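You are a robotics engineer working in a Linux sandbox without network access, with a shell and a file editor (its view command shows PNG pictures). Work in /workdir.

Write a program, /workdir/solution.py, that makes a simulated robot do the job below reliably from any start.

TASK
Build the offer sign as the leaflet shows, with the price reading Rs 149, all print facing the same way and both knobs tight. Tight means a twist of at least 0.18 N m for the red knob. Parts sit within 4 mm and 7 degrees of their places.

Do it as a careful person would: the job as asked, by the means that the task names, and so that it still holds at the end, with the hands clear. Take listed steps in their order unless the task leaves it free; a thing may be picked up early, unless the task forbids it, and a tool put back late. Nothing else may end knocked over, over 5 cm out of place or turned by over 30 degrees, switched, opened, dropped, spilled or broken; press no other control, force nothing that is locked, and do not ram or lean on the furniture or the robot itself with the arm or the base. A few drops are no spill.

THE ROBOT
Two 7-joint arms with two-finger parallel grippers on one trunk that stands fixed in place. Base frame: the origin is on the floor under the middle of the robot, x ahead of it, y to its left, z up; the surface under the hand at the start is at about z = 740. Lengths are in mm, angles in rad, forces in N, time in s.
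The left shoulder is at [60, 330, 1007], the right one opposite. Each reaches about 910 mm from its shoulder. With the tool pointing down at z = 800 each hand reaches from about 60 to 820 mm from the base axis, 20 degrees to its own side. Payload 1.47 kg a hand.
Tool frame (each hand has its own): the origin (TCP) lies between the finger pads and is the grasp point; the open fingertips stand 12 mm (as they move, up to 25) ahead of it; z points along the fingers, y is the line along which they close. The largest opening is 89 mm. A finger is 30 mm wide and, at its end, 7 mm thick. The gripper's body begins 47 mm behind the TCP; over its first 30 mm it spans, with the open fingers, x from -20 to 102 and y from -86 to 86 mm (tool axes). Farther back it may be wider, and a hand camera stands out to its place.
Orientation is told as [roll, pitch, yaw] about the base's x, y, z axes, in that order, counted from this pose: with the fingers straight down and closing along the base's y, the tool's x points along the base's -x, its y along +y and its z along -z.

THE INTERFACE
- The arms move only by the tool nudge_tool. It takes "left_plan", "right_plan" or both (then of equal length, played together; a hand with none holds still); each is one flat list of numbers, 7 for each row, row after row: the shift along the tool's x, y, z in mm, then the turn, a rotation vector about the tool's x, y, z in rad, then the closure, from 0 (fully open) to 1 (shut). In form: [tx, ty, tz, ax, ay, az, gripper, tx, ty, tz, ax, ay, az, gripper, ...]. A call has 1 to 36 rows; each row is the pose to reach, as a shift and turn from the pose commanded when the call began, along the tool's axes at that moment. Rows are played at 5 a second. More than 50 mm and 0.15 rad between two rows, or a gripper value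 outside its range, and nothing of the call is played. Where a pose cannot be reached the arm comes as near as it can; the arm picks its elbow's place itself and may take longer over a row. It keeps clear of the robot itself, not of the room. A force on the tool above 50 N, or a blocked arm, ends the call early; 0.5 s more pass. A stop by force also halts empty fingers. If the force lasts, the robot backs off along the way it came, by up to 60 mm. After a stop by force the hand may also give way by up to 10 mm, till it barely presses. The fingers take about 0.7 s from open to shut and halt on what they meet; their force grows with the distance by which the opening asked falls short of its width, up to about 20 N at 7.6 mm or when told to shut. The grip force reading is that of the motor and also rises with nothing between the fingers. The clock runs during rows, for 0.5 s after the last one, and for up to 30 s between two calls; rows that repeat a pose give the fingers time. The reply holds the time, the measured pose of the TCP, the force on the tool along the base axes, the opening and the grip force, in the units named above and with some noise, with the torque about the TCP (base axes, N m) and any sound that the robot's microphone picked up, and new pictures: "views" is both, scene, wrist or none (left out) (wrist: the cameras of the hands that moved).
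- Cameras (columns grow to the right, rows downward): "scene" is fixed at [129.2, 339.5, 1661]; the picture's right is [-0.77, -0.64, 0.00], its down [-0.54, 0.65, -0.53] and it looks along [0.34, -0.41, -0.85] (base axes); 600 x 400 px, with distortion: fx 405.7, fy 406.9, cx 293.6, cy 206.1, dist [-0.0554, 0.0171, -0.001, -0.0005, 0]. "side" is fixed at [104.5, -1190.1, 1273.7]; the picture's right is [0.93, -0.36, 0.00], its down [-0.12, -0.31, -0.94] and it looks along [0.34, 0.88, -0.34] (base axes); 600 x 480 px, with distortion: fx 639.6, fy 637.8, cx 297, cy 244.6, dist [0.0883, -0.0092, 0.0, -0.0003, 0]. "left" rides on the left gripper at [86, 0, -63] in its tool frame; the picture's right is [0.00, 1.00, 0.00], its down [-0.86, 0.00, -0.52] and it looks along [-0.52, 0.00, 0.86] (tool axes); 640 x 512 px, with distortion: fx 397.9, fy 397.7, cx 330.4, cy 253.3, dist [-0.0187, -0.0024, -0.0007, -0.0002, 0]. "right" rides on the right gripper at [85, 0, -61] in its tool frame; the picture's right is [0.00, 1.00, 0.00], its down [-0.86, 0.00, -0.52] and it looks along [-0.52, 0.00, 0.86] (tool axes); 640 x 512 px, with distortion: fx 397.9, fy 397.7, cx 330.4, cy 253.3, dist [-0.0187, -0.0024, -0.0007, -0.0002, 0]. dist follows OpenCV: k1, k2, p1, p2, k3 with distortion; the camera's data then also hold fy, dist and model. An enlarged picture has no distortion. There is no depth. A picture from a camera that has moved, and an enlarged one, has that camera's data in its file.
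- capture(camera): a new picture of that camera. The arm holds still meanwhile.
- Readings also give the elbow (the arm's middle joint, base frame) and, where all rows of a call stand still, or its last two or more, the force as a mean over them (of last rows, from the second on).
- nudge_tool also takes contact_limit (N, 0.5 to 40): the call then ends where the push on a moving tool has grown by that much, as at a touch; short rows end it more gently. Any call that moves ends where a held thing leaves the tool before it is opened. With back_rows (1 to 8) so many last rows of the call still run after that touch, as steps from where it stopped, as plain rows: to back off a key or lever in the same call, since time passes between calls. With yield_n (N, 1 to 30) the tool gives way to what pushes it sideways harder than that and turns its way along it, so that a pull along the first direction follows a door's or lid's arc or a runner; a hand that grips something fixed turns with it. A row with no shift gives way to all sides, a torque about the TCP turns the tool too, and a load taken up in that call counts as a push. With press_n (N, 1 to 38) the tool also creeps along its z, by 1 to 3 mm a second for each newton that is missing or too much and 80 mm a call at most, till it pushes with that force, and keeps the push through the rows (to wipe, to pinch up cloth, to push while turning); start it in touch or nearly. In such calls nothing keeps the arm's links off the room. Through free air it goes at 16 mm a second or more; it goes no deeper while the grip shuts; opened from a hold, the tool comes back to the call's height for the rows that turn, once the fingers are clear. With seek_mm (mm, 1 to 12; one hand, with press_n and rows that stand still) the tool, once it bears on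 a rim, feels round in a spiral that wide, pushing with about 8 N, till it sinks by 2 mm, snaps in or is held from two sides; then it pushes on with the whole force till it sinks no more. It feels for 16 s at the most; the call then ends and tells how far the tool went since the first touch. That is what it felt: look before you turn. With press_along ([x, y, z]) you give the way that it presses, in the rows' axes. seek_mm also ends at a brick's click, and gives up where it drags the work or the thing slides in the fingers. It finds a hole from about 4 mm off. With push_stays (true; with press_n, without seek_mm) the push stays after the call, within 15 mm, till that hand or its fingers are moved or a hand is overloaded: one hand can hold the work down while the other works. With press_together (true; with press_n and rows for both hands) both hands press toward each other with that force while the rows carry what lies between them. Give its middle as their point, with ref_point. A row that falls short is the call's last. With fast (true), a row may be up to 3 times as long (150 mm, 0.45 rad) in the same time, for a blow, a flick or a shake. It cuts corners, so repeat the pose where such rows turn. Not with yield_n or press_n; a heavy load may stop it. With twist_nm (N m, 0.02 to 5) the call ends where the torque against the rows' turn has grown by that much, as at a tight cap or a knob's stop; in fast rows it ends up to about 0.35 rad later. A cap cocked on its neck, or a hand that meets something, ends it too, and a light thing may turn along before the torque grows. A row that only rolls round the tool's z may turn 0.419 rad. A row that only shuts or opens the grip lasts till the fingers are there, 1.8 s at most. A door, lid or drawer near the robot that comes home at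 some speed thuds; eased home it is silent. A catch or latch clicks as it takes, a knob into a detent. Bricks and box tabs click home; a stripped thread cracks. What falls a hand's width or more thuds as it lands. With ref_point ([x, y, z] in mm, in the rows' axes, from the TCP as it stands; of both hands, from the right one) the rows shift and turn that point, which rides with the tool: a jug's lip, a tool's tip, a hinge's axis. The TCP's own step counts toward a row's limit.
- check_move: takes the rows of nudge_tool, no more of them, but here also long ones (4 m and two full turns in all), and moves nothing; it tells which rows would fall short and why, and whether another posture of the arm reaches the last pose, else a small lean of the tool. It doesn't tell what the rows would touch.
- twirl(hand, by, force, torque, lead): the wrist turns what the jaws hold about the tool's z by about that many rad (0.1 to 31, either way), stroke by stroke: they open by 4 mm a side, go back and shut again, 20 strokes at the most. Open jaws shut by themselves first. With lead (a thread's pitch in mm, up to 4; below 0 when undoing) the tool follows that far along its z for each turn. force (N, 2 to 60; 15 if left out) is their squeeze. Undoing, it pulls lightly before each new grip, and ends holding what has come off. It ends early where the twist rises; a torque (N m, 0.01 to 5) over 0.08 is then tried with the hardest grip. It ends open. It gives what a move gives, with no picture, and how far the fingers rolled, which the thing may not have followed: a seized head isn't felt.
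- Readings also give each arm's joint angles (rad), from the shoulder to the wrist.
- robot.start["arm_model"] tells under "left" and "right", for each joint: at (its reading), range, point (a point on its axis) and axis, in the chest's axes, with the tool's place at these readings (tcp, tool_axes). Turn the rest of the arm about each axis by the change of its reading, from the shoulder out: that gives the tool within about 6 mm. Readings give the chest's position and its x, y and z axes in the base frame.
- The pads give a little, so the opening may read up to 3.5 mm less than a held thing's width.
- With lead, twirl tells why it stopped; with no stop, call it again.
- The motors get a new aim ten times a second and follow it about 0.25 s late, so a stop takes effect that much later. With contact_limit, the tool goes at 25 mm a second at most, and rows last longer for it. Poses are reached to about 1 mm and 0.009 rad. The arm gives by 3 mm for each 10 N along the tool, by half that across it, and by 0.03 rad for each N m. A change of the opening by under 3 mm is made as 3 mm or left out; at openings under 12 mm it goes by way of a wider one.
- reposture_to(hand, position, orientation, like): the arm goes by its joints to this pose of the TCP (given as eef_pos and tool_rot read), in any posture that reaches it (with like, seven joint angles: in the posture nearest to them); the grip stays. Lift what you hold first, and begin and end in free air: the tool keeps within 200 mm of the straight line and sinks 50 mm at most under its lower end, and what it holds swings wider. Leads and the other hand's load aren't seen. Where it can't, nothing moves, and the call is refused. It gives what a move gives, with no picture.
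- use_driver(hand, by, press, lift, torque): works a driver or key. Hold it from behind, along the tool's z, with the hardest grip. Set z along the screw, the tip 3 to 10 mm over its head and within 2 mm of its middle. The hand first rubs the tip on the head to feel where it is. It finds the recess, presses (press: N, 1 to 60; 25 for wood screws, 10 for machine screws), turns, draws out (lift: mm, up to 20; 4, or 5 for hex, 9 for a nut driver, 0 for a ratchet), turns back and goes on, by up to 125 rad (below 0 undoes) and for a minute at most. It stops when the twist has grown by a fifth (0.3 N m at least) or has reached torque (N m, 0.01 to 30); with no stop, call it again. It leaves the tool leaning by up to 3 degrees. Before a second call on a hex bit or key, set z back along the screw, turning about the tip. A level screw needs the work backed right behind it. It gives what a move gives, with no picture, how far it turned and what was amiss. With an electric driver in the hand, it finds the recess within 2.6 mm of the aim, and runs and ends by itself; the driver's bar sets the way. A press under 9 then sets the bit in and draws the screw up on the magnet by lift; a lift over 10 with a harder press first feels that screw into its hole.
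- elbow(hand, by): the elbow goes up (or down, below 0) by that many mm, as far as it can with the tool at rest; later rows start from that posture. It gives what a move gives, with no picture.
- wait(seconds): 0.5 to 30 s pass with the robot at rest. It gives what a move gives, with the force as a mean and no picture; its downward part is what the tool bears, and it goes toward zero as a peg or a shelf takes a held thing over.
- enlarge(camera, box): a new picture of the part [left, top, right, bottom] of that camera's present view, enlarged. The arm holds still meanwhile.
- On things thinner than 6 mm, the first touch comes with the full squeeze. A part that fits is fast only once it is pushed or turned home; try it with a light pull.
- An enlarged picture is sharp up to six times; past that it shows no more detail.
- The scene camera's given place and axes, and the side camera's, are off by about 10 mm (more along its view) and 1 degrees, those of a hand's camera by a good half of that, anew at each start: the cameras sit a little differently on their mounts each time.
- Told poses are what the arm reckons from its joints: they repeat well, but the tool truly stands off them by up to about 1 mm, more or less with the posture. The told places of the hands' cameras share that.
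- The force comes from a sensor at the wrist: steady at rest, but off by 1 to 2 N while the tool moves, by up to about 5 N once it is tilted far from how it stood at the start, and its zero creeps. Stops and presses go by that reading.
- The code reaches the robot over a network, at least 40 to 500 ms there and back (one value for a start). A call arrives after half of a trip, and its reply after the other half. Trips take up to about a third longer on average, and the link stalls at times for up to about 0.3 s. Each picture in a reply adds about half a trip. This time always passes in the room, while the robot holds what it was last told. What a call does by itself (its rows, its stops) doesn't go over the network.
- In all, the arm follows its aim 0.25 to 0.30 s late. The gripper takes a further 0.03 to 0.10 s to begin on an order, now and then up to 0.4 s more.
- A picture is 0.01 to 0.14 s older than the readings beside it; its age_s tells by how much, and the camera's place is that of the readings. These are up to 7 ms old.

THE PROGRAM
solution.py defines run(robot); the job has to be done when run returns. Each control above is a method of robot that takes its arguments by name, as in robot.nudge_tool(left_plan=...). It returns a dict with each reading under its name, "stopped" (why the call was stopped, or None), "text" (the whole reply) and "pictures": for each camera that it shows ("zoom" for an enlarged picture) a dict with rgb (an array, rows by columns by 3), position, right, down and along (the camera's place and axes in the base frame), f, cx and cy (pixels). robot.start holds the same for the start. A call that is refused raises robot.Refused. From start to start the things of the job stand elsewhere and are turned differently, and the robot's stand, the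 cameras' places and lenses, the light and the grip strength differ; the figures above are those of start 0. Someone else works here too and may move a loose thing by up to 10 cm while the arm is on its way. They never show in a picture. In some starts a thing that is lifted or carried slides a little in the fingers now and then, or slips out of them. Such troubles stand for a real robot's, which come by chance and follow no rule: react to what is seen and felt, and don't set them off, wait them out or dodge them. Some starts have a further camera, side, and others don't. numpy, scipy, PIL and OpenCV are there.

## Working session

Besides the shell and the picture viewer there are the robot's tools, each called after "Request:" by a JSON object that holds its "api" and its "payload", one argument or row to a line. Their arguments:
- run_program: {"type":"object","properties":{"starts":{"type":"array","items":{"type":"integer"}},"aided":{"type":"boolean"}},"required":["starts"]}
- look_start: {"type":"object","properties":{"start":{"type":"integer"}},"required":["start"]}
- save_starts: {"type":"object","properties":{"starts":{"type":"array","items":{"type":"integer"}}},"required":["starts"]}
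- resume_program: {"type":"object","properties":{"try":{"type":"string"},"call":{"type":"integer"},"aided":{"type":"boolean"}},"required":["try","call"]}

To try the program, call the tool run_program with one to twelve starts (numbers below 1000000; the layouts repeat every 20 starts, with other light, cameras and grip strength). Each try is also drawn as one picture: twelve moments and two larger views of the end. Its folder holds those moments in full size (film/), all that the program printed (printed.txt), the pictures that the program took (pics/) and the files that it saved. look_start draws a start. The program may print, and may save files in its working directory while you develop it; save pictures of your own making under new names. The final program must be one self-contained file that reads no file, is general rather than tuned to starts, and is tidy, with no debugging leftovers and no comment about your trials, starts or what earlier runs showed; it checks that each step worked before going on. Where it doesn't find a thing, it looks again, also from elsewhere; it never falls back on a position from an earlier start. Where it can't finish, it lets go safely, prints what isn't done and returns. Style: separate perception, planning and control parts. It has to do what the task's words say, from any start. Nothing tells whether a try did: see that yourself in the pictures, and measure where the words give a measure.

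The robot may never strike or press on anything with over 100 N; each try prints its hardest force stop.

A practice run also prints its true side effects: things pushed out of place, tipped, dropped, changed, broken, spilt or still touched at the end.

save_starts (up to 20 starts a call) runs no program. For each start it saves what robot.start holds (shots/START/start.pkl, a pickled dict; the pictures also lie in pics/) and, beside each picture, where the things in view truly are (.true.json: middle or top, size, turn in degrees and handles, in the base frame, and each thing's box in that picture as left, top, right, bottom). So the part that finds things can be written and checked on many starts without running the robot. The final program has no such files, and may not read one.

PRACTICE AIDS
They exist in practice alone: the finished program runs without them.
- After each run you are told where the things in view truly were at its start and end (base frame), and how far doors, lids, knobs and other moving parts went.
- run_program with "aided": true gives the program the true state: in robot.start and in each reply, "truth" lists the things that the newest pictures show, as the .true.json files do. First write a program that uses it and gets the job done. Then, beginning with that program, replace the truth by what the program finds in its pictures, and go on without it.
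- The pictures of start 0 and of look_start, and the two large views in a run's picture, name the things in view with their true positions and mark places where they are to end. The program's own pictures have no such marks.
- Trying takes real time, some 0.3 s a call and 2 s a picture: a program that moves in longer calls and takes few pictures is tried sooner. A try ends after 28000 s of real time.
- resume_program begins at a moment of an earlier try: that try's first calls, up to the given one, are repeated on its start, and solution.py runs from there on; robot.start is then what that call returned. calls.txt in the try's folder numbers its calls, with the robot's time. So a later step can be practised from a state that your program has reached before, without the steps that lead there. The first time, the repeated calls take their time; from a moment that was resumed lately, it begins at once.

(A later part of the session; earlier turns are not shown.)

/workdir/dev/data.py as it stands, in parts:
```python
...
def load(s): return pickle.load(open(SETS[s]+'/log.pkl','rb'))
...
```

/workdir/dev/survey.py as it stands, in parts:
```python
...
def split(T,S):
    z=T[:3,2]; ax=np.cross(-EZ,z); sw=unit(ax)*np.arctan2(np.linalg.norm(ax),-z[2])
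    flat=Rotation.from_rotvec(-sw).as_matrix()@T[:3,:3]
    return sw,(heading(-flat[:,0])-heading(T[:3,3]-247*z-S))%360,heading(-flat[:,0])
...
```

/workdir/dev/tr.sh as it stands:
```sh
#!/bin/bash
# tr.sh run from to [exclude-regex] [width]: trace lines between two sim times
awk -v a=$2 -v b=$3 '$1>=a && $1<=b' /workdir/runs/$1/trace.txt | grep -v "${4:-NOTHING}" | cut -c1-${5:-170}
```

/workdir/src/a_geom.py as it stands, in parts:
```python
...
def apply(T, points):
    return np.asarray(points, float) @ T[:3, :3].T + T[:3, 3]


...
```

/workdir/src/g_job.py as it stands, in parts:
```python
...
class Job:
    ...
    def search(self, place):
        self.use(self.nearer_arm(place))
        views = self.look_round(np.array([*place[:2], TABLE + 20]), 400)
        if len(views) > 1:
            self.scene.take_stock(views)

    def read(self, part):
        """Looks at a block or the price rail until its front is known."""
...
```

Request:
{"api": "resume_program", "payload": {
  "try": "032_start74",
  "call": 384,
  "aided": true
}}

```text
start 74: the program crashed; ended at 753 s after 7 calls; force stops 0; side effects: sign knob is still touched; picture: runs/033_start74/film.png
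truly, at the start (base frame, mm): sign foot middle [654.0, 37.0, 757.0], turned -92.0 degrees; sign post middle [545.0, 220.0, 824.0], turned -90.0 degrees; sign post middle [615.0, 220.0, 824.0], turned -90.0 degrees; red price rail middle [609.0, 418.0, 758.0], turned 149.0 degrees; rupee price block middle [572.0, -271.0, 781.0], turned -95.0 degrees; one price block middle [654.0, -203.0, 781.0], turned -95.0 degrees; four price block middle [640.0, -347.0, 781.0], turned -95.0 degrees; nine price block middle [579.0, -196.0, 781.0], turned -95.0 degrees; black top rail middle [700.0, 291.0, 767.0], turned -165.0 degrees; offer poster middle [719.0, -282.0, 781.0], turned -95.0 degrees; red knob middle [520.0, -222.0, 754.0], turned 85.0 degrees; red knob middle [512.0, -302.0, 754.0], turned 85.0 degrees; sign frame tray middle [615.0, 295.0, 754.0], turned -90.0 degrees; seven price block middle [565.0, -342.0, 781.0], turned -95.0 degrees
truly, at the end (base frame, mm): sign foot middle [535.0, 18.0, 757.0], turned -65.0 degrees; sign post middle [492.0, 108.0, 830.0], turned -159.0 degrees; sign post middle [578.0, -72.0, 830.0], turned 25.0 degrees; red price rail middle [535.0, 18.0, 815.0], turned -65.0 degrees; rupee price block middle [510.0, 71.0, 846.0], turned -64.0 degrees; one price block middle [527.0, 35.0, 846.0], turned -65.0 degrees; four price block middle [543.0, 0.0, 846.0], turned -68.0 degrees; nine price block middle [561.0, -38.0, 846.0], turned -65.0 degrees; black top rail middle [534.0, 18.0, 900.0], turned 116.0 degrees; offer poster middle [719.0, -282.0, 781.0], turned -95.0 degrees; red knob middle [520.0, -222.0, 754.0], turned 85.0 degrees; red knob middle [492.0, 108.0, 910.0], turned 27.0 degrees; sign frame tray middle [615.0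, 295.0, 754.0], turned -90.0 degrees; five price block middle [647.0, -275.0, 781.0], turned -95.0 degrees; price block tray middle [612.0, -272.0, 752.0], turned -95.0 degrees
735.9 [('one ', [527.0, 35.0, 846.0], -65.0, 0), ('four', [544.0, 0.0, 846.0], -64.0, 0), ('nine', [562.0, -38.0, 846.0], -65.0, 0)] []
740.0 [('one ', [528.0, 36.0, 846.0], -65.0, 0), ('four', [544.0, 0.0, 846.0], -64.0, 0), ('nine', [562.0, -38.0, 846.0], -65.0, 0)] []
742.7 [('one ', [527.0, 35.0, 846.0], -65.0, 0), ('four', [544.0, 0.0, 846.0], -64.0, 0), ('nine', [562.0, -38.0, 846.0], -65.0, 0)] []
744.0 [('one ', [527.0, 35.0, 846.0], -65.0, 0), ('four', [543.0, 0.0, 846.0], -68.0, 0), ('nine', [562.0, -38.0, 846.0], -65.0, 0)] []
747.9 [('one ', [527.0, 36.0, 846.0], -65.0, 0), ('four', [544.0, 0.0, 846.0], -68.0, 0), ('nine', [562.0, -38.0, 846.0], -65.0, 0)] []
750.6 [('one ', [527.0, 35.0, 846.0], -65.0, 0), ('four', [543.0, 0.0, 846.0], -68.0, 0), ('nine', [561.0, -38.0, 846.0], -65.0, 0)] []
751.9 [('one ', [527.0, 35.0, 846.0], -65.0, 0), ('four', [543.0, 0.0, 846.0], -68.0, 0), ('nine', [561.0, -38.0, 846.0], -65.0, 0)] []
Traceback (most recent call last):
  File "solution.py", line 8, in run
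    show(robot.capture(camera='scene'))
    ~~~~^^^^^^^^^^^^^^^^^^^^^^^^^^^^^^^
  File "solution.py", line 4, in show
    def show(r): print(r['clock'],[(t['name'][:4],t['centre'],t['yaw'],t['tilt']) for t in r.get('truth',[]) if t['name'].startswith(('four','one','nine'))], [l for l in r['text'].split('\n') if 'heard' in l])
                       ~^^^^^^^^^
KeyError: 'clock'
```

```bash
cd /workdir; cat > solution.py <<'E'
import pickle
def run(robot):
    s,L=pickle.load(open('/workdir/runs/032_start74/rec.pkl','rb')); last=[None]
    def show(r):
        x=[(t['name'][:4],t['centre'],t['yaw'],t['tilt']) for t in r.get('truth',[]) if t['name'].startswith(('four'))], [l for l in r['text'].split('\n') if 'heard' in l]
        if x!=last[0]: print(r['clock'],x)
        last[0]=x
    show(robot.start)
    for k in range(20): show(robot.wait(seconds=1))
    print('strokes')
    for n,k,q in L[384:402]:
        r=getattr(robot,n)(**k); show(r)
E
```

```text
(no output)
```

Request:
{"api": "resume_program", "payload": {
  "try": "032_start74",
  "call": 384,
  "aided": true
}}

```text
start 74: the program ran to its end; ended at 820 s after 38 calls; force stops 0; side effects: sign knob is still touched; picture: runs/034_start74/film.png
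truly, at the start (base frame, mm): sign foot middle [654.0, 37.0, 757.0], turned -92.0 degrees; sign post middle [545.0, 220.0, 824.0], turned -90.0 degrees; sign post middle [615.0, 220.0, 824.0], turned -90.0 degrees; red price rail middle [609.0, 418.0, 758.0], turned 149.0 degrees; rupee price block middle [572.0, -271.0, 781.0], turned -95.0 degrees; one price block middle [654.0, -203.0, 781.0], turned -95.0 degrees; four price block middle [640.0, -347.0, 781.0], turned -95.0 degrees; nine price block middle [579.0, -196.0, 781.0], turned -95.0 degrees; black top rail middle [700.0, 291.0, 767.0], turned -165.0 degrees; offer poster middle [719.0, -282.0, 781.0], turned -95.0 degrees; red knob middle [520.0, -222.0, 754.0], turned 85.0 degrees; red knob middle [512.0, -302.0, 754.0], turned 85.0 degrees; sign frame tray middle [615.0, 295.0, 754.0], turned -90.0 degrees; seven price block middle [565.0, -342.0, 781.0], turned -95.0 degrees
truly, at the end (base frame, mm): sign foot middle [535.0, 18.0, 757.0], turned -65.0 degrees; sign post middle [492.0, 108.0, 830.0], turned -158.0 degrees; sign post middle [578.0, -73.0, 830.0], turned 26.0 degrees; red price rail middle [535.0, 18.0, 815.0], turned -64.0 degrees; rupee price block middle [509.0, 71.0, 846.0], turned -64.0 degrees; one price block middle [527.0, 35.0, 846.0], turned -65.0 degrees; four price block middle [544.0, 1.0, 846.0], turned -65.0 degrees; nine price block middle [562.0, -38.0, 846.0], turned -65.0 degrees; black top rail middle [535.0, 17.0, 900.0], turned 116.0 degrees; offer poster middle [719.0, -282.0, 781.0], turned -95.0 degrees; red knob middle [520.0, -222.0, 754.0], turned 85.0 degrees; red knob middle [492.0, 108.0, 909.0], turned 100.0 degrees; sign frame tray middle [615.0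, 295.0, 754.0], turned -90.0 degrees; five price block middle [647.0, -275.0, 781.0], turned -95.0 degrees; price block tray middle [612.0, -272.0, 752.0], turned -95.0 degrees
735.9 ([('four', [544.0, 0.0, 846.0], -64.0, 0)], [])
754.1 ([('four', [544.0, 1.0, 846.0], -65.0, 0)], [])
strokes
```

```bash
cd /workdir; grep -h "heard" runs/0[2-3]*/trace.txt | cut -c1-120 | head; for r in 029_start64 032_start78 032_start74 032_start79 029_start69 029_start63; do echo $r; grep -A3 "confirm [R149]" runs/$r/trace.txt | grep "follow [R149]" | cut -c12-120; done
```

```text
 1300 #656 p85    >> nudge_tool {} heard: thud, thud, thud, thud
  744 #387 p74   >> wait {'seconds': 0.5} heard: thud, thud, thud
029_start64
p40   follow Rs s0.84 c1.00 [0.98 0.88] [37 81] d [-0.3  0.   0.8] [-0.1 -0.2  0.2]
p46   follow 1 s0.74 c1.00 [0.86 0.82] [20 65] d [ 0.1 -0.8  0.5] [-0.1 -0.6 -0.2]
p52   follow 4 s0.73 c0.93 [0.98 0.82] [24 74] d [ 0.3 -0.2  0.7] [-0.1 -0.6 -0. ]
p58   follow 9 s0.61 c0.77 [1.   0.85] [23 61] d [ 0.1 -0.4  0.5] [-0.1 -0.7 -0.2]
032_start78
p41   follow Rs s0.85 c1.00 [0.98 0.92] [39 57] d [0.4 0.4 0. ] [-0.2  0.2 -0.5]
p47   follow 1 s0.81 c1.00 [0.99 0.92] [20 45] d [-0.3 -0.2  0.1] [-0.8 -0.1 -0.4]
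p59   follow 4 s0.84 c1.00 [1.   0.94] [25 48] d [1.  0.3 0.1] [-1.  -0.1 -0.2]
p65   follow 9 s0.83 c1.00 [0.95 0.94] [24 47] d [ 0.3 -0.5 -0.2] [-0.9 -0.2  0.1]
032_start74
p46   follow Rs s0.75 c1.00 [0.91 0.76] [38 66] d [ 1.8  0.5 -0.1] [ 0.3  0.4 -0.4]
p52   follow 1 s0.71 c1.00 [0.96 0.75] [21 54] d [0.1 0.6 0.1] [-0.1  0.3 -0.3]
p58   follow 4 s0.71 c1.00 [0.91 0.75] [25 54] d [ 1.4  0.4 -0.3] [ 0.2  0.5 -0.2]
p64   follow 9 s0.69 c1.00 [0.94 0.65] [36 57] d [-0.2  0.1 -0.1] [ 0.2  0.  -0. ]
032_start79
p38   follow Rs s0.87 c1.00 [1.   0.92] [46 59] d [0.1 0.2 0.2] [0.2 0.3 0.6]
p44   follow 1 s0.83 c1.00 [0.97 0.87] [40 51] d [ 0.1 -0.4  0.1] [ 0.1  0.2 -0.1]
p51   follow 4 s0.85 c1.00 [0.99 0.94] [24 55] d [ 0.3 -0.1  0.3] [-0.6 -0.4  0.1]
p57   follow 9 s0.85 c1.00 [0.95 0.92] [35 61] d [-0.4  0.2 -0. ] [0. 0. 0.]
029_start69
p53   follow Rs s0.83 c1.00 [1.   0.86] [38 57] d [-0.1 -0.   0.2] [-0.  -0.4  0. ]
p59   follow 1 s0.84 c1.00 [1.   0.97] [20 42] d [-0.1  0.4 -0.2] [ 0.2 -0.6 -0.1]
p65   follow 4 s0.86 c1.00 [1.   0.97] [23 46] d [ 0.7  0.  -0.4] [ 0.3 -0.6 -0.1]
p71   follow 9 s0.72 c0.84 [1.   0.97] [23 47] d [ 0.2  0.1 -0.1] [ 0.3 -0.6 -0.3]
029_start63
p43   follow Rs s0.80 c1.00 [0.92 0.86] [46 38] d [ 0.  -0.1 -0.1] [-0.1 -0.1  0.4]
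p50   follow 1 s0.80 c1.00 [0.91 0.92] [40 34] d [ 0.1  0.4 -0.1] [-0.1  0.1  0.9]
p56   follow 4 s0.80 c1.00 [0.93 0.87] [43 36] d [ 0.2  0.6 -0.1] [-0.1  0.1  0.4]
p62   follow 9 s0.86 c1.00 [1.   0.96] [34 36] d [-0.4  0.2  0. ] [-0.1  0.3 -0.2]
```

```bash
cd /workdir; cat > solution.py <<'E'
import pickle,numpy as np
def run(robot):
    s,L=pickle.load(open('/workdir/runs/032_start74/rec.pkl','rb')); last=[None]
    def show(r):
        x=[(t['name'][:4],t['centre'],t['yaw'],t['tilt']) for t in r.get('truth',[]) if t['name'].startswith(('four'))], [l for l in r['text'].split('\n') if 'heard' in l]
        if x!=last[0]: print(r['clock'],x)
        last[0]=x
    show(robot.start)
    show(robot.nudge_tool(right_plan=[0,0,0,0,0,0,0.55,0,0,0,0,0,0,0.55,0,0,-30,0,0,0,0.55]))
    for k in range(6):
        d=(-1)**k
        show(robot.nudge_tool(right_plan=sum(([0,0,0,0,0,d*0.1*j,0.55] for j in range(1,11)),[])))
E
```

```text
(no output)
```

Request:
{"api": "resume_program", "payload": {
  "try": "032_start74",
  "call": 384,
  "aided": true
}}

```text
start 74: the program ran to its end; ended at 756 s after 7 calls; force stops 0; side effects: none; picture: runs/035_start74/film.png
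truly, at the start (base frame, mm): sign foot middle [654.0, 37.0, 757.0], turned -92.0 degrees; sign post middle [545.0, 220.0, 824.0], turned -90.0 degrees; sign post middle [615.0, 220.0, 824.0], turned -90.0 degrees; red price rail middle [609.0, 418.0, 758.0], turned 149.0 degrees; rupee price block middle [572.0, -271.0, 781.0], turned -95.0 degrees; one price block middle [654.0, -203.0, 781.0], turned -95.0 degrees; four price block middle [640.0, -347.0, 781.0], turned -95.0 degrees; nine price block middle [579.0, -196.0, 781.0], turned -95.0 degrees; black top rail middle [700.0, 291.0, 767.0], turned -165.0 degrees; offer poster middle [719.0, -282.0, 781.0], turned -95.0 degrees; red knob middle [520.0, -222.0, 754.0], turned 85.0 degrees; red knob middle [512.0, -302.0, 754.0], turned 85.0 degrees; sign frame tray middle [615.0, 295.0, 754.0], turned -90.0 degrees; seven price block middle [565.0, -342.0, 781.0], turned -95.0 degrees
truly, at the end (base frame, mm): sign foot middle [535.0, 18.0, 757.0], turned -65.0 degrees; sign post middle [492.0, 108.0, 830.0], turned -158.0 degrees; sign post middle [578.0, -72.0, 830.0], turned 25.0 degrees; red price rail middle [535.0, 18.0, 815.0], turned -65.0 degrees; rupee price block middle [510.0, 71.0, 846.0], turned -64.0 degrees; one price block middle [527.0, 35.0, 846.0], turned -65.0 degrees; four price block middle [544.0, 0.0, 846.0], turned -64.0 degrees; nine price block middle [562.0, -38.0, 846.0], turned -65.0 degrees; black top rail middle [535.0, 18.0, 900.0], turned 115.0 degrees; offer poster middle [719.0, -282.0, 781.0], turned -95.0 degrees; red knob middle [520.0, -222.0, 754.0], turned 85.0 degrees; red knob middle [492.0, 108.0, 910.0], turned 170.0 degrees; sign frame tray middle [615.0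, 295.0, 754.0], turned -90.0 degrees
735.9 ([('four', [544.0, 0.0, 846.0], -64.0, 0)], [])
```

```bash
cd /workdir; awk '/install 4/{f=1} f' runs/032_start76/trace.txt | grep -v "wrench\|set_fingers" | cut -c1-200 | head -60
```

```text
  476 #289 p56 install 4 price rail [19.4,0,6]
  476 #289 p56  read block@[577.5, -186.1, 781.1] y86 l0
  476 #289 p56   = study block@[577.5, -186.2, 781.2] y-93 l0 [None, None]
  484 #293 p57   = study 9@[577.5, -186.0, 780.7] y-92 l0 ['9', None]
  484 #293 p57   = study block@[666.4, -413.8, 749.6] y-3 l89 [None, '']
  484 #293 p57  read block@[666.4, -413.8, 749.6] y-3 l89
  484 #293 p57   = study block@[666.4, -413.7, 749.6] y-3 l90 [None, '']
  484 #293 p57  draw_tray_near block@[666.4, -413.7, 749.6] y-3 l90
  484 #293 p57  take_anyhow block@[666.4, -413.7, 749.6] y-3 l90
  484 #293 p57   pick block@[666.4, -413.7, 749.6] y-3 l90 G([0, 21, 54] a[0.0, -0.7, -0.7] w38)
  491 #296 p58    follow block s0.75 c1.00 [0.73 0.69 0.76 0.98] [74 74 37 54] d [ 0.  -0.2  0.1] [ 0.1 -0.1  0. ]
  503 #305 p59    follow block s0.71 c1.00 [0.84] [55] d [ 0.1  0.1 -0.1] [-0.3  0.1  0. ]
  503 #305 p59  set_down price rail@[499.5, -5.3, 814.7] y-79 l0 [19.4, 0.0, 6.0]
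  516 #310 p60   follow block s0.80 c1.00 [0.94] [56] d [-0.5  0.   0.4] [ 0.2  0.5 -0.1]
  536 #322 p62   follow block s0.65 c0.90 [0.94 0.67] [47 64] d [-0.   0.5 -1.3] [0.2 0.1 0.3]
  536 #322 p62   follow block s0.67 c1.00 [0.82] [44] d [-0.6  0.6 -0.1] [-0.1  0.   0.6]
  536 #322 p62 install 4 price rail [19.4,0,6]
  536 #322 p62  draw_tray_near block@[579.4, -439.1, 773.9] y101 l0
  536 #322 p62  take_anyhow block@[579.4, -439.1, 773.9] y101 l0
  536 #322 p62   park right
  538 #323 p62   pick block@[579.4, -439.1, 773.9] y101 l0 G([0, 0, 46] a[-0.0, -0.0, -1.0] w20)
  547 #329 p64    follow block s0.77 c1.00 [0.64 0.89 0.91] [64 85 47] d [-0.9  0.3 -1.3] [ 0.1 -0.4 -0.6]
  560 #338 p65    follow block s0.75 c1.00 [0.86] [70] d [-0.7  0.3 -0.3] [ 0.  -1.2  0.2]
  560 #338 p65  set_down price rail@[499.5, -5.3, 814.7] y-79 l0 [19.4, 0.0, 6.0]
  562 #341 p66   follow block s0.75 c1.00 [0.85] [70] d [-0.   0.1  0. ] [ 0.  -0.   0.1]
  582 #353 p68   follow block s0.72 c0.99 [0.96 0.68] [47 62] d [-0.4 -0.3 -1.2] [ 0.3 -0.1  0.2]
  582 #353 p68   follow block s0.58 c1.00 [0.68] [62] d [ 0.2  0.3 -0.1] [-0.1  0.2  0.3]
  582 #353 p68 install 4 price rail [19.4,0,6]
  582 #353 p68  draw_tray_near block@[580.4, -440.2, 772.6] y101 l0
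  582 #353 p68  take_anyhow block@[580.4, -440.2, 772.6] y101 l0
  582 #353 p68   park right
  584 #354 p68   pick block@[580.4, -440.2, 772.6] y101 l0 G([0, 0, 46] a[0.0, -0.0, -1.0] w20)
  591 #358 p69    follow block s0.79 c1.00 [0.96 0.69 0.92] [47 63 47] d [ 0.1 -0.1  0.1] [-0.3 -0.5  0. ]
  603 #367 p70    follow block s0.73 c1.00 [0.84] [70] d [ 0.2  0.2 -0.5] [ 0.  -1.   0.1]
  603 #367 p70  set_down price rail@[499.5, -5.3, 814.7] y-79 l0 [19.4, 0.0, 6.0]
  606 #370 p71   follow block s0.73 c1.00 [0.83] [70] d [-0.1  0.2  0.2] [ 0.1 -0.   0.1]
  625 #382 p73   follow block s0.69 c0.95 [0.95 0.68] [47 64] d [-0.4 -0.5 -0.9] [ 0.2 -0.1  0.4]
  625 #382 p73   follow block s0.58 c1.00 [0.68] [63] d [ 0.5  0.1 -0. ] [-0.1  0.1  0.3]
  625 #382 p73 install 4 price rail [19.4,0,6]
  625 #382 p73  draw_tray_near block@[580.5, -440.1, 772.8] y101 l0
  625 #382 p73  take_anyhow block@[580.5, -440.1, 772.8] y101 l0
  625 #382 p73   pick block@[580.5, -440.1, 772.8] y101 l0 G([0, 0, 46] a[-0.0, -0.0, -1.0] w20)
  633 #386 p74    follow block s0.76 c1.00 [0.95 0.65 0.88] [47 63 47] d [-0.1  0.2 -0. ] [-0.1 -0.2 -0.2]
  645 #395 p75    follow block s0.78 c1.00 [0.9] [64] d [ 0.6  0.2 -1.4] [ 0.6  0.3 -0.1]
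  645 #395 p75  set_down price rail@[499.5, -5.3, 814.7] y-79 l0 [19.4, 0.0, 6.0]
  648 #398 p76   follow block s0.80 c1.00 [0.92] [64] d [-0.1  0.1  0.2] [ 0.   0.  -0.2]
  668 #410 p78   follow block s0.72 c0.99 [0.95 0.68] [47 62] d [ 1.  -0.6 -1.5] [ 0.4 -0.   0.1]
  668 #410 p78   follow block s0.59 c1.00 [0.68] [62] d [ 0.3  1.8 -0.1] [-0.1  0.1  0.4]
  668 #410 p78 install 4 price rail [19.4,0,6]
  668 #410 p78  draw_tray_near block@[580.9, -439.0, 773.1] y101 l0
  668 #410 p78  take_anyhow block@[580.9, -439.0, 773.1] y101 l0
  668 #410 p78   pick block@[580.9, -439.0, 773.1] y101 l0 G([0, 0, 46] a[-0.0, -0.0, -1.0] w20)
  675 #414 p79    follow block s0.77 c1.00 [0.95 0.68 0.87] [47 62 47] d [-0.   0.2 -0.4] [-0.  -0.2 -0.2]
  687 #423 p80    follow block s0.79 c1.00 [0.91] [66] d [ 0.5  0.2 -0.5] [ 0.4 -1.2 -0. ]
  687 #423 p80  set_down price rail@[499.5, -5.3, 814.7] y-79 l0 [19.4, 0.0, 6.0]
  690 #426 p81   follow block s0.77 c1.00 [0.89] [64] d [ 0.3  0.1 -1. ] [ 0.   1.5 -0.1]
  710 #438 p83   follow block s0.67 c0.93 [0.93 0.67] [47 64] d [ 0.7 -0.2 -1.8] [0.2 0.1 0.4]
  710 #438 p83   follow block s0.56 c1.00 [0.65] [63] d [-0.1  1.6 -0.1] [-0.1  0.1  0.6]
  710 #438 p83 install 4 price rail [19.4,0,6]
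  710 #438 p83  draw_tray_near block@[580.5, -439.4, 772.8] y101 l0
```

```bash
cd /workdir; awk '/install 4/{f=1} f' runs/032_start77/trace.txt | grep -v "wrench\|set_fingers\|follow" | cut -c1-200 | head -30
```

```text
  389 #219 p44 install 4 price rail [19.4,0,6]
  389 #219 p44  read block@[586.2, -202.1, 781.6] y88 l2
  389 #219 p44   = study 5@[585.2, -202.2, 781.2] y-92 l0 ['5', None]
  389 #219 p44  read block@[653.3, -367.9, 749.8] y25 l90
  389 #219 p44   = study block@[653.3, -367.9, 749.8] y25 l90 [None, '']
  389 #219 p44  draw_tray_near block@[653.3, -367.9, 749.8] y25 l90
  389 #219 p44  take_anyhow block@[653.3, -367.9, 749.8] y25 l90
  389 #219 p44   pick block@[653.3, -367.9, 749.8] y25 l90 G([0, 22, 42] a[-0.0, -0.9, -0.4] w38)
  409 #231 p46  set_down price rail@[533.3, 54.6, 814.7] y154 l0 [19.4, 0.0, 6.0]
  433 #246 p49 install 4 price rail [19.4,0,6]
  433 #246 p49  draw_tray_near block@[580.3, -421.2, 749.4] y24 l89
  433 #246 p49  take_anyhow block@[580.3, -421.2, 749.4] y24 l89
  433 #246 p49   pick block@[580.3, -421.2, 749.4] y24 l89 G([0, 21, 55] a[-0.0, -0.7, -0.7] w38)
  450 #258 p51  set_down price rail@[533.3, 54.6, 814.7] y154 l0 [19.4, 0.0, 6.0]
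  478 #274 p54 install 4 price rail [19.4,0,6]
  478 #274 p54  draw_tray_near block@[579.8, -420.4, 772.8] y54 l0
  478 #274 p54  take_anyhow block@[579.8, -420.4, 772.8] y54 l0
  478 #274 p54   pick block@[579.8, -420.4, 772.8] y54 l0 G([0, 0, 46] a[0.0, 0.0, -1.0] w20)
  499 #287 p56  set_down price rail@[533.3, 54.6, 814.7] y154 l0 [19.4, 0.0, 6.0]
  522 #302 p59 install 4 price rail [19.4,0,6]
  522 #302 p59  draw_tray_near block@[580.4, -420.2, 772.6] y54 l0
  522 #302 p59  take_anyhow block@[580.4, -420.2, 772.6] y54 l0
  522 #302 p59   pick block@[580.4, -420.2, 772.6] y54 l0 G([0, 0, 46] a[0.0, 0.0, -1.0] w20)
  543 #315 p61  set_down price rail@[533.3, 54.6, 814.7] y154 l0 [19.4, 0.0, 6.0]
  566 #330 p64 install 4 price rail [19.4,0,6]
  566 #330 p64  draw_tray_near block@[581.0, -419.3, 772.6] y54 l0
  566 #330 p64  take_anyhow block@[581.0, -419.3, 772.6] y54 l0
  566 #330 p64   pick block@[581.0, -419.3, 772.6] y54 l0 G([0, 0, 46] a[0.0, 0.0, -1.0] w20)
  587 #343 p66  set_down price rail@[533.3, 54.6, 814.7] y154 l0 [19.4, 0.0, 6.0]
  610 #358 p69 install 4 price rail [19.4,0,6]
```

```bash
cd /workdir; dev/tr.sh 032_start73 465 530 "wrench" 220; echo; dev/tr.sh 032_start78 210 262 NOTHING 200
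```

```text
  469 #282 p56   = set_fingers 0 -> 19.2 27.6N
  470 #283 p56   = set_fingers 30 -> 30.0 0.1N
  472 #284 p56   lose top rail@[617.0, 223.0, 763.8] y2 l9
  472 #284 p56    search [617.04, 222.97, 763.76]
  486 #291 p58     = take_stock poster@[635.6, -303.4, 779.9] y-91 l0 s0.87 | 7@[488.8, -374.8, 780.7] y-91 l0 s0.73 | 5@[565.1, -301.2, 781.3] y-90 l1 s0.72 | knob@[432.3, -339.1, 753.8] y0 l0 s0.82 | knob@[433.8, -259.
  486 #291 p58   !! Setback the fingers didn't close on the top rail
  486 #291 p58 recover
  490 #293 p58  = set_fingers 88 -> 88.5 0.0N
  492 #294 p58 install top rail foot [0,0,147]
  492 #294 p58  pick top rail@[616.4, 225.5, 767.0] y2 l2 G([30, 0, 37] a[0.0, 0.0, -1.0] w10)
  500 #298 p59   follow top rail s0.83 c1.00 [0.73 0.81 0.94] [348 299 387] d [ 0.1 -0.   0.1] [ 0.3 -0.1  0. ]
  507 #302 p59   = set_fingers 0 -> 9.5 28.0N
  512 #307 p60   follow top rail s0.76 c1.00 [0.82] [117] d [ 0.3  0.  -1.2] [-0.  -0.6  0. ]
  512 #307 p60  insert foot@[494.1, -34.5, 757.0] y-120 l0 [0.0, 0.0, 147.0]
  520 #311 p61   follow top rail s0.75 c1.00 [0.81] [120] d [-0.  0.  0.] [-0.4  0.4 -0. ]
  520 #311 p61   follow foot s0.79 c1.00 [1.] [37] d [0.8 1.  0. ] [-0.  -0.  -0.1]
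  529 #317 p61   = set_fingers 30 -> 30.0 0.1N
  529 #317 p61  confirm top rail@[494.6, -35.6, 900.0] y-120 l0

  210 #95 p20   follow foot s0.91 c1.00 [0.95 0.93] [109 204] d [-0.1  0.2  0.1] [-0.  -0.  -0.1]
  210 #95 p20   follow post s0.72 c1.00 [0.81 0.69] [128 166] d [-0.3 -0.  -1.2] [ 0.1 -0.3 -0.1]
  210 #95 p20 install post foot [100.0,0,12]
  210 #95 p20  pick post@[619.2, 169.5, 824.3] y6 l0 G([0, 0, 125] a[0.0, 0.0, -1.0] w12)
  215 #98 p21   follow post s0.67 c1.00 [0.64 0.66 0.65 0.74] [103 107  18 152] d [ 0.3  0.  -0.6] [-0.2 -0.   1. ]
  221 #101 p21   = wrench [0.0, -0.5, 0.0, 0.07, 0.0, -0.01] at [619.4, 169.6, 871.5] w40.0
  223 #102 p21   = set_fingers 0 -> 12.2 27.6N
  226 #104 p21   = wrench [-0.1, 0.0, -1.2, -0.01, -0.02, -0.02] at [619.7, 170.1, 889.5] w12.2
  229 #106 p21   = set_fingers 40 -> 40.0 0.1N
  229 #106 p21   !! Setback the post doesn't come free
  229 #106 p21 recover
  232 #108 p21  = set_fingers 50 -> 49.9 0.1N
  234 #109 p21 install post foot [100.0,0,12]
  234 #109 p21  pick post@[619.2, 169.6, 823.8] y7 l0 G([0, 0, 125] a[0.0, 0.0, -1.0] w12)
  239 #112 p22   follow post s0.68 c1.00 [0.65 0.71 0.73 0.69] [107  17 152 152] d [ 0.4  0.3 -0.5] [ 0.3 -0.1  0.2]
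  239 #112 p22   follow post s0.62 c1.00 [0.66] [152] d [ 0.8  0.6 -0. ] [ 0.3 -0.  -0.1]
  245 #115 p22   = wrench [-0.3, -0.3, -0.5, 0.04, -0.06, -0.02] at [619.6, 169.9, 871.0] w40.0
  247 #116 p22   = set_fingers 0 -> 12.2 27.5N
  250 #118 p22   = wrench [-0.1, -0.1, -1.2, 0.01, -0.05, -0.02] at [619.9, 170.0, 889.0] w12.2
  253 #121 p23   follow post s0.55 c1.00 [0.61] [99] d [0.  0.1 0.6] [0.1 0.1 0. ]
  253 #121 p23  insert foot@[536.1, -38.5, 757.0] y-96 l0 [100.0, 0.0, 12.0]
  260 #125 p24   follow post s0.85 c1.00 [0.93] [100] d [0.1 0.1 0.8] [ 0.1  0.3 -0. ]
  260 #125 p24   follow foot s0.85 c1.00 [0.93] [106] d [-0.5 -0.3  0.1] [ 0. -0.  0.]
```

```bash
cd /workdir; dev/tr.sh 032_start75 180 640 "wrench\|set_fingers\|follow foot" 250 | head -90
```

```text
  185 #94 p21   follow post s0.65 c1.00 [0.65 0.63 0.7  0.67] [139  96 104 144] d [-0.3  0.1 -0.3] [0.4 0.7 0. ]
  185 #94 p21   follow post s0.65 c1.00 [0.7] [136] d [ 0.1 -0.8  0.1] [-0.1  0.4  0.1]
  197 #103 p22   follow post s0.77 c1.00 [0.86] [93] d [0.3 0.  0.4] [-0.1 -0.2  0.1]
  197 #103 p22  insert foot@[544.3, 29.5, 757.0] y-46 l0 [100.0, 0.0, 12.0]
  200 #104 p22   >> nudge_tool {} stopped in row 12 (left hand): the held thing left the tool; the commanded pose is now the measured one
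  200 #104 p22   !! Setback the left arm stopped: stopped in row 12 (left hand): the held thing left the tool; the commanded pose is now the measured one
  200 #104 p22 recover
  203 #106 p22  lose post@[611.9, -43.3, 896.2] y133 l0
  203 #106 p22   search [611.9, -43.32, 896.17]
  203 #106 p22    park left
  220 #114 p24    = take_stock price rail@[647.7, 424.2, 763.0] y169 l0 s0.83 | top rail@[634.0, 355.7, 767.9] y169 l0 s0.66 | poster@[739.9, -248.0, 779.3] y-99 l7 s0.88 | block@[679.7, -164.7, 781.3] y81 l0 s0.83 | block@[593.6, -227.1, 781.0] y79 
  220 #114 p24 install post foot [100.0,0,12]
  220 #114 p24  search [544.25, -250.48, 757.0]
  234 #121 p26    gone? block@[672.1, -94.4, 763.1] y50 l83 True s0.10 c0.50 [71. 66.]
  234 #121 p26   = take_stock price rail@[647.7, 424.2, 763.0] y169 l0 s0.83 | top rail@[634.0, 355.7, 767.9] y169 l0 s0.66 | poster@[739.9, -248.0, 779.3] y-99 l7 s0.88 | block@[679.7, -164.7, 781.3] y81 l0 s0.83 | block@[593.6, -227.1, 781.0] y79 l
  234 #121 p26  draw_tray_near post@[667.2, -77.5, 756.9] y-122 l91
  234 #121 p26  take_anyhow post@[667.2, -77.5, 756.9] y-122 l91
  234 #121 p26   pick post@[667.2, -77.5, 756.9] y-122 l91 G([23, 0, 67] a[-0.9, 0.0, 0.4] w21)
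  241 #124 p27    follow post s0.87 c1.00 [0.87 0.96 0.89] [101  62 137] d [ 0.2  0.2 -0.2] [ 0.2 -0.2 -1. ]
  253 #133 p28    follow post s0.72 c1.00 [0.81] [75] d [-0.2  0.1 -0.8] [0.2 0.1 0. ]
  253 #133 p28  set_down foot@[544.3, 29.5, 757.0] y-46 l0 [100.0, 0.0, 12.0]
  258 #136 p29   follow post s0.62 c1.00 [0.7] [77] d [0.8 0.1 1.5] [ 0.  -1.2  0.2]
  277 #148 p31   follow post s0.08 c0.22 [0.33 0.46] [142 121] d [-12.3  -5.    2.8] [ 5.1 -6.4 -6. ]
  277 #148 p31   follow post s0.06 c0.21 [0.33] [145] d [ 1.4 -0.9 -0. ] [-0.  -0.   0.7]
  277 #148 p31   lose post@[760.1, -39.5, 760.1] y-135 l85
  277 #148 p31    search [760.06, -39.5, 760.09]
  289 #155 p33     = take_stock price rail@[647.7, 424.2, 763.0] y169 l0 s0.83 | top rail@[634.0, 355.7, 767.9] y169 l0 s0.66 | poster@[739.9, -248.0, 779.3] y-99 l7 s0.88 | block@[679.7, -164.7, 781.3] y81 l0 s0.83 | block@[593.6, -227.1, 781.0] y79
  289 #155 p33 install post foot [100.0,0,12]
  289 #155 p33  draw_tray_near post@[770.3, -30.3, 748.5] y-80 l93
  289 #155 p33  take_anyhow post@[770.3, -30.3, 748.5] y-80 l93
  289 #155 p33   park right
  295 #156 p33   pick post@[770.3, -30.3, 748.5] y-80 l93 G([23, 0, 52] a[-0.7, 0.0, 0.7] w21)
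  311 #164 p35    follow post s0.68 c1.00 [0.65 0.79] [213 129] d [ 0.3  0.9 -0.5] [ 0.   0.1 -1.2]
  321 #171 p35    >> nudge_tool {} stopped in row 3 (left hand): the held thing left the tool; the commanded pose is now the measured one
  321 #171 p35    !! Setback the left arm stopped: stopped in row 3 (left hand): the held thing left the tool; the commanded pose is now the measured one
  321 #171 p35 recover
  324 #173 p35  lose post@[769.0, -30.6, 782.9] y-71 l93
  324 #173 p35   search [768.95, -30.63, 782.91]
  324 #173 p35    park left
  343 #181 p37    = take_stock price rail@[647.7, 424.2, 763.0] y169 l0 s0.83 | top rail@[634.0, 355.7, 767.9] y169 l0 s0.66 | poster@[739.9, -248.0, 779.3] y-99 l7 s0.88 | block@[679.7, -164.7, 781.3] y81 l0 s0.83 | block@[593.6, -227.1, 781.0] y79 
  343 #181 p37 install post foot [100.0,0,12]
  343 #181 p37  draw_tray_near post@[761.9, -25.5, 748.8] y-80 l93
  343 #181 p37  take_anyhow post@[761.9, -25.5, 748.8] y-80 l93
  343 #181 p37   park right
  351 #183 p37   pick post@[761.9, -25.5, 748.8] y-80 l93 G([23, 0, 52] a[-0.7, -0.0, 0.7] w21)
  367 #191 p39    follow post s0.73 c1.00 [0.69 0.83] [213 162] d [ 0.7  0.8 -0.4] [-0.3  0.3  1. ]
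  378 #200 p40    follow post s0.64 c1.00 [0.67] [214] d [-0.   0.1  1.1] [0.3 0.3 0.4]
  378 #200 p40  set_down foot@[544.3, 29.5, 757.0] y-46 l0 [100.0, 0.0, 12.0]
  381 #203 p41   follow post s0.67 c1.00 [0.73] [118] d [-0.7  0.   0.6] [-0.1  0.6  0.1]
  405 #217 p43   follow post s0.74 c1.00 [0.72 0.81] [140 144] d [-1.5  1.  -0.6] [ 0.6 -0.1 -2.2]
  405 #217 p43 install post foot [100.0,0,12]
  405 #217 p43  draw_tray_near post@[759.4, -19.8, 749.6] y-80 l92
  405 #217 p43  take_anyhow post@[759.4, -19.8, 749.6] y-80 l92
  405 #217 p43   pick post@[759.4, -19.8, 749.6] y-80 l92 G([24, 0, 66] a[-0.9, -0.0, 0.4] w21)
  412 #221 p44    follow post s0.76 c1.00 [0.7  0.82 0.79] [140 144 204] d [-0.4 -0.2  0.2] [ 0.1 -0.2 -0.2]
  424 #230 p45    follow post s0.85 c1.00 [0.97] [67] d [0.7 0.1 0.7] [-0.2 -3.5  0.3]
  424 #230 p45  set_down foot@[544.3, 29.5, 757.0] y-46 l0 [100.0, 0.0, 12.0]
  431 #234 p46   follow post s0.78 c1.00 [0.89] [70] d [-0.3 -0.1  1.8] [ 0.2 -2.1 -0.4]
  452 #247 p48   follow post s0.16 c0.44 [0.31 0.46] [142 146] d [0.6 6.  3.1] [ 6.7  0.2 -1.8]
  452 #247 p48   follow post s0.00 c0.00 [0.24] [131] d [-0.8  2.4 -0.2] [-0.  -0.   0.3]
  452 #247 p48   lose post@[760.3, -20.2, 759.4] y141 l88
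  452 #247 p48    search [760.27, -20.16, 759.43]
  452 #247 p48     park left
  460 #249 p48      unwind
  478 #257 p50     = take_stock price rail@[647.7, 424.2, 763.0] y169 l0 s0.83 | top rail@[634.0, 355.7, 767.9] y169 l0 s0.66 | poster@[739.9, -248.0, 779.3] y-99 l7 s0.88 | block@[679.7, -164.7, 781.3] y81 l0 s0.83 | block@[593.6, -227.1, 781.0] y79
  478 #257 p50 install post foot [100.0,0,12]
  478 #257 p50  draw_tray_near post@[764.5, -25.6, 748.5] y-124 l93
  478 #257 p50  take_anyhow post@[764.5, -25.6, 748.5] y-124 l93
  478 #257 p50   pick post@[764.5, -25.6, 748.5] y-124 l93 G([24, 0, 86] a[-0.9, -0.0, -0.3] w21)
  488 #261 p51    follow post s0.88 c1.00 [0.88 0.92 0.9 ] [107 102 177] d [0.2 0.2 0. ] [-0.2  0.3 -0.2]
  500 #270 p52    follow post s0.68 c1.00 [0.74] [108] d [ 1.1  0.2 -1.3] [-0.  -0.3  0.2]
  500 #270 p52  set_down foot@[544.3, 29.5, 757.0] y-46 l0 [100.0, 0.0, 12.0]
  503 #273 p53   follow post s0.72 c1.00 [0.79] [107] d [0.1 0.1 0. ] [ 0. -0. -0.]
  523 #285 p55   follow post s0.67 c0.77 [0.87 0.92] [142 127] d [-1.6 -0.5 -0.4] [ 1.3 -0.5  0. ]
  523 #285 p55   lose post@[760.2, -20.3, 750.5] y-129 l93
  523 #285 p55    search [760.21, -20.27, 750.5]
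  536 #292 p57     = take_stock price rail@[647.7, 424.2, 763.0] y169 l0 s0.83 | top rail@[634.0, 355.7, 767.9] y169 l0 s0.66 | poster@[739.9, -248.0, 779.3] y-99 l7 s0.88 | block@[679.7, -164.7, 781.3] y81 l0 s0.83 | block@[593.6, -227.1, 781.0] y79
  536 #292 p57 install post foot [100.0,0,12]
  536 #292 p57  draw_tray_near post@[760.8, -20.2, 748.6] y-121 l93
  536 #292 p57  take_anyhow post@[760.8, -20.2, 748.6] y-121 l93
  536 #292 p57   pick post@[760.8, -20.2, 748.6] y-121 l93 G([24, 0, 99] a[-0.7, 0.0, -0.7] w21)
  543 #295 p58    follow post s0.88 c1.00 [0.92 0.9  0.9 ] [107 108 179] d [ 0.1 -0.  -0.2] [-0.2  0.3 -0.2]
  555 #304 p59    follow post s0.80 c1.00 [0.9] [80] d [-0.   0.1  0.6] [-0.  -0.8 -0. ]
  555 #304 p59  insert foot@[544.3, 29.5, 757.0] y-46 l0 [100.0, 0.0, 12.0]
  564 #308 p60   follow post s0.78 c1.00 [0.88] [82] d [1.5 0.1 0.6] [ 0.1  1.2 -0.1]
  571 #314 p60  confirm post@[612.9, -42.4, 829.5] y-46 l0
  579 #320 p62   follow post s0.81 c1.00 [0.88 0.8 ] [125 107] d [ 0.1  0.4 -0.4] [-0.  -0.1  0.2]
  579 #320 p62 install price rail foot [0,0,66.6]
  579 #320 p62  read price rail@[647.7, 424.2, 763.0] y169 l0
  579 #320 p62   park right
```

```bash
cd /workdir; cat > /tmp/t.py <<'E'
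import pickle,glob,numpy as np,re
for d in sorted(glob.glob('runs/029*')+glob.glob('runs/032*')):
    s,L=pickle.load(open(d+'/rec.pkl','rb')); out=[]
    for h,side in (('left',1),('right',-1)):
        seq=[];mx=0;parked=False
        for n,k,q in L:
            j=q.get(h+'_joint angles')
            if j is None: continue
            p=np.array(q[h+'_eef_pos']); from scipy.spatial.transform import Rotation as R
            z=R.from_euler('xyz',q[h+'_tool_rot']).apply([0,0,-1]); w=p-246.7*z-(60,330*side,1007)
            dev=j[0]+side*np.arctan2(w[1],w[0])
            at=np.linalg.norm(p-(330,480*side,1080))<15
            if at:
                if not parked: seq.append('%.1f'%mx); mx=0; seq.append(None)
                seq[-1]='[%.1f]'%dev
            else: mx=max(mx,dev,key=abs)
            parked=at
        out.append(h[0]+' '+''.join(seq)+'%.1f'%mx)
    print(d[-2:],' | '.join(out))
E
python /tmp/t.py; python - <<'E'
import glob,re,numpy as np,collections
W=collections.defaultdict(list)
for f in glob.glob('/workdir/runs/029*/trace.txt')+glob.glob('/workdir/runs/032*/trace.txt'):
    L=open(f).read().split('\n'); kind=None
    for i,l in enumerate(L):
        m=re.search(r' pick ([\w ]+)@',l)
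        if m: kind=m.group(1)
        if 'set_fingers 0 ->' in l and 'wrench' in L[i-1] and 'wrench' in L[i+1]:
            g=lambda s: float(re.search(r'wrench \[([^\]]*)',s).group(1).split(',')[2])
            W[kind if len(kind)>2 else 'block'].append(round(g(L[i+1])-g(L[i-1]),1))
for k,v in W.items(): print(k,len(v),np.percentile(v,[0,10,50,100]))
E
```

```text
61 l 0.8[1.2]0.6[0.9]0.4[1.1]0.0 | r 1.6[0.9]0.5[-0.0]-0.5[0.3]-0.3[0.4]0.0
63 l 0.6[0.9]-1.1[0.3]-0.5[0.0]0.0 | r 1.1[0.9]0.6[0.5]-0.6[-0.0]-2.4[0.7]-0.6[0.9]0.0
64 l 0.8[1.2]0.4[0.5]-0.7[-0.1]0.0 | r 1.1[0.9]0.6[0.2]-1.2[0.7]1.4[1.7]0.0
67 l 0.8[1.2]-0.4[0.2]-0.8[-0.1]-0.7[-0.3]0.0 | r 1.0[0.9]0.6[0.3]0.9[1.2]1.0[1.1]0.9[1.2]0.0
68 l 1.2[1.5]0.5[0.7]0.4[0.3]-0.5[0.2]0.0 | r 1.1[0.9]-0.5[0.2]0.7[1.0]0.5[0.5]-0.7[0.8]0.0
69 l 0.6[1.0]-0.8[0.5]-0.5[0.5]-0.4[0.2]0.0 | r 1.1[0.3]-0.3[0.4]-0.3[0.6]-2.7[0.6]-0.3[0.7]-0.7[0.7]0.0
71 l 1.0[1.3]0.3[0.6]-0.5[0.2]-0.5[0.1]-0.8[0.6]0.0 | r 0.4[0.7]-0.5[0.1]0.8[1.1]0.8[1.4]0.7[1.4]2.4[1.7]0.0
72 l 0.4[0.8]-0.5[-0.3]-2.8[0.7]0.2[0.6]0.1[1.2]0.0 | r -0.8[0.5]-0.4[0.2]-0.5[0.4]-0.6[0.7]-0.4[0.8]0.0
73 l 0.8[1.2]-0.6[0.8]0.4[1.1]0.0 | r 1.1[0.7]0.3[0.5]-0.5[0.4]-0.4[0.6]0.0
74 l 0.8[1.2]0.9[1.3]1.3[1.4]2.7[1.7]0.0 | r 0.2[0.5]-0.5[-0.3]-0.8[0.5]0.5[0.9]0.7[1.0]0.0
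75 l 1.0[1.3]0.4[0.9]0.2[-0.1]-1.7[0.7]0.3[1.0]0.0 | r 1.1[1.0]0.8[0.3]0.4[0.4]0.6[1.0]0.7[1.4]2.3[1.9]0.0
76 l 0.8[1.2]-0.3[0.3]-0.3[0.6]-0.3[0.6]0.0 | r 1.1[0.7]-0.5[-0.0]0.6[1.0]0.9[1.3]2.6[1.3]2.5[1.1]1.2[0.9]0.0
77 l 0.8[1.2]0.3[0.6]0.0 | r 1.0[0.6]-0.6[-0.2]-1.2[-0.2]0.0
78 l 0.8[1.2]-0.3[0.3]-0.6[0.0]-0.6[0.2]0.0 | r 1.7[1.0]0.7[0.3]0.9[1.2]0.6[0.6]-0.3[0.4]0.0
79 l 0.8[1.2]-0.5[0.5]-0.3[0.4]0.0 | r -1.4[-0.7]-2.6[-1.0]-2.5[-0.6]-2.4[-0.6]-2.5[-0.6]-2.8[0.6]-0.4[-0.3]-2.6[0.7]0.8[1.2]0.0
post 37 [-1.2 -1.  -0.8 -0.3]
price rail 18 [-0.9 -0.9 -0.7 -0.3]
block 74 [-0.9 -0.5 -0.3  0.5]
top rail 12 [-1.1  -0.99 -0.7  -0.4 ]
knob 24 [-0.7 -0.5 -0.3  0.2]
poster 11 [-0.5 -0.4 -0.2  0.1]
```

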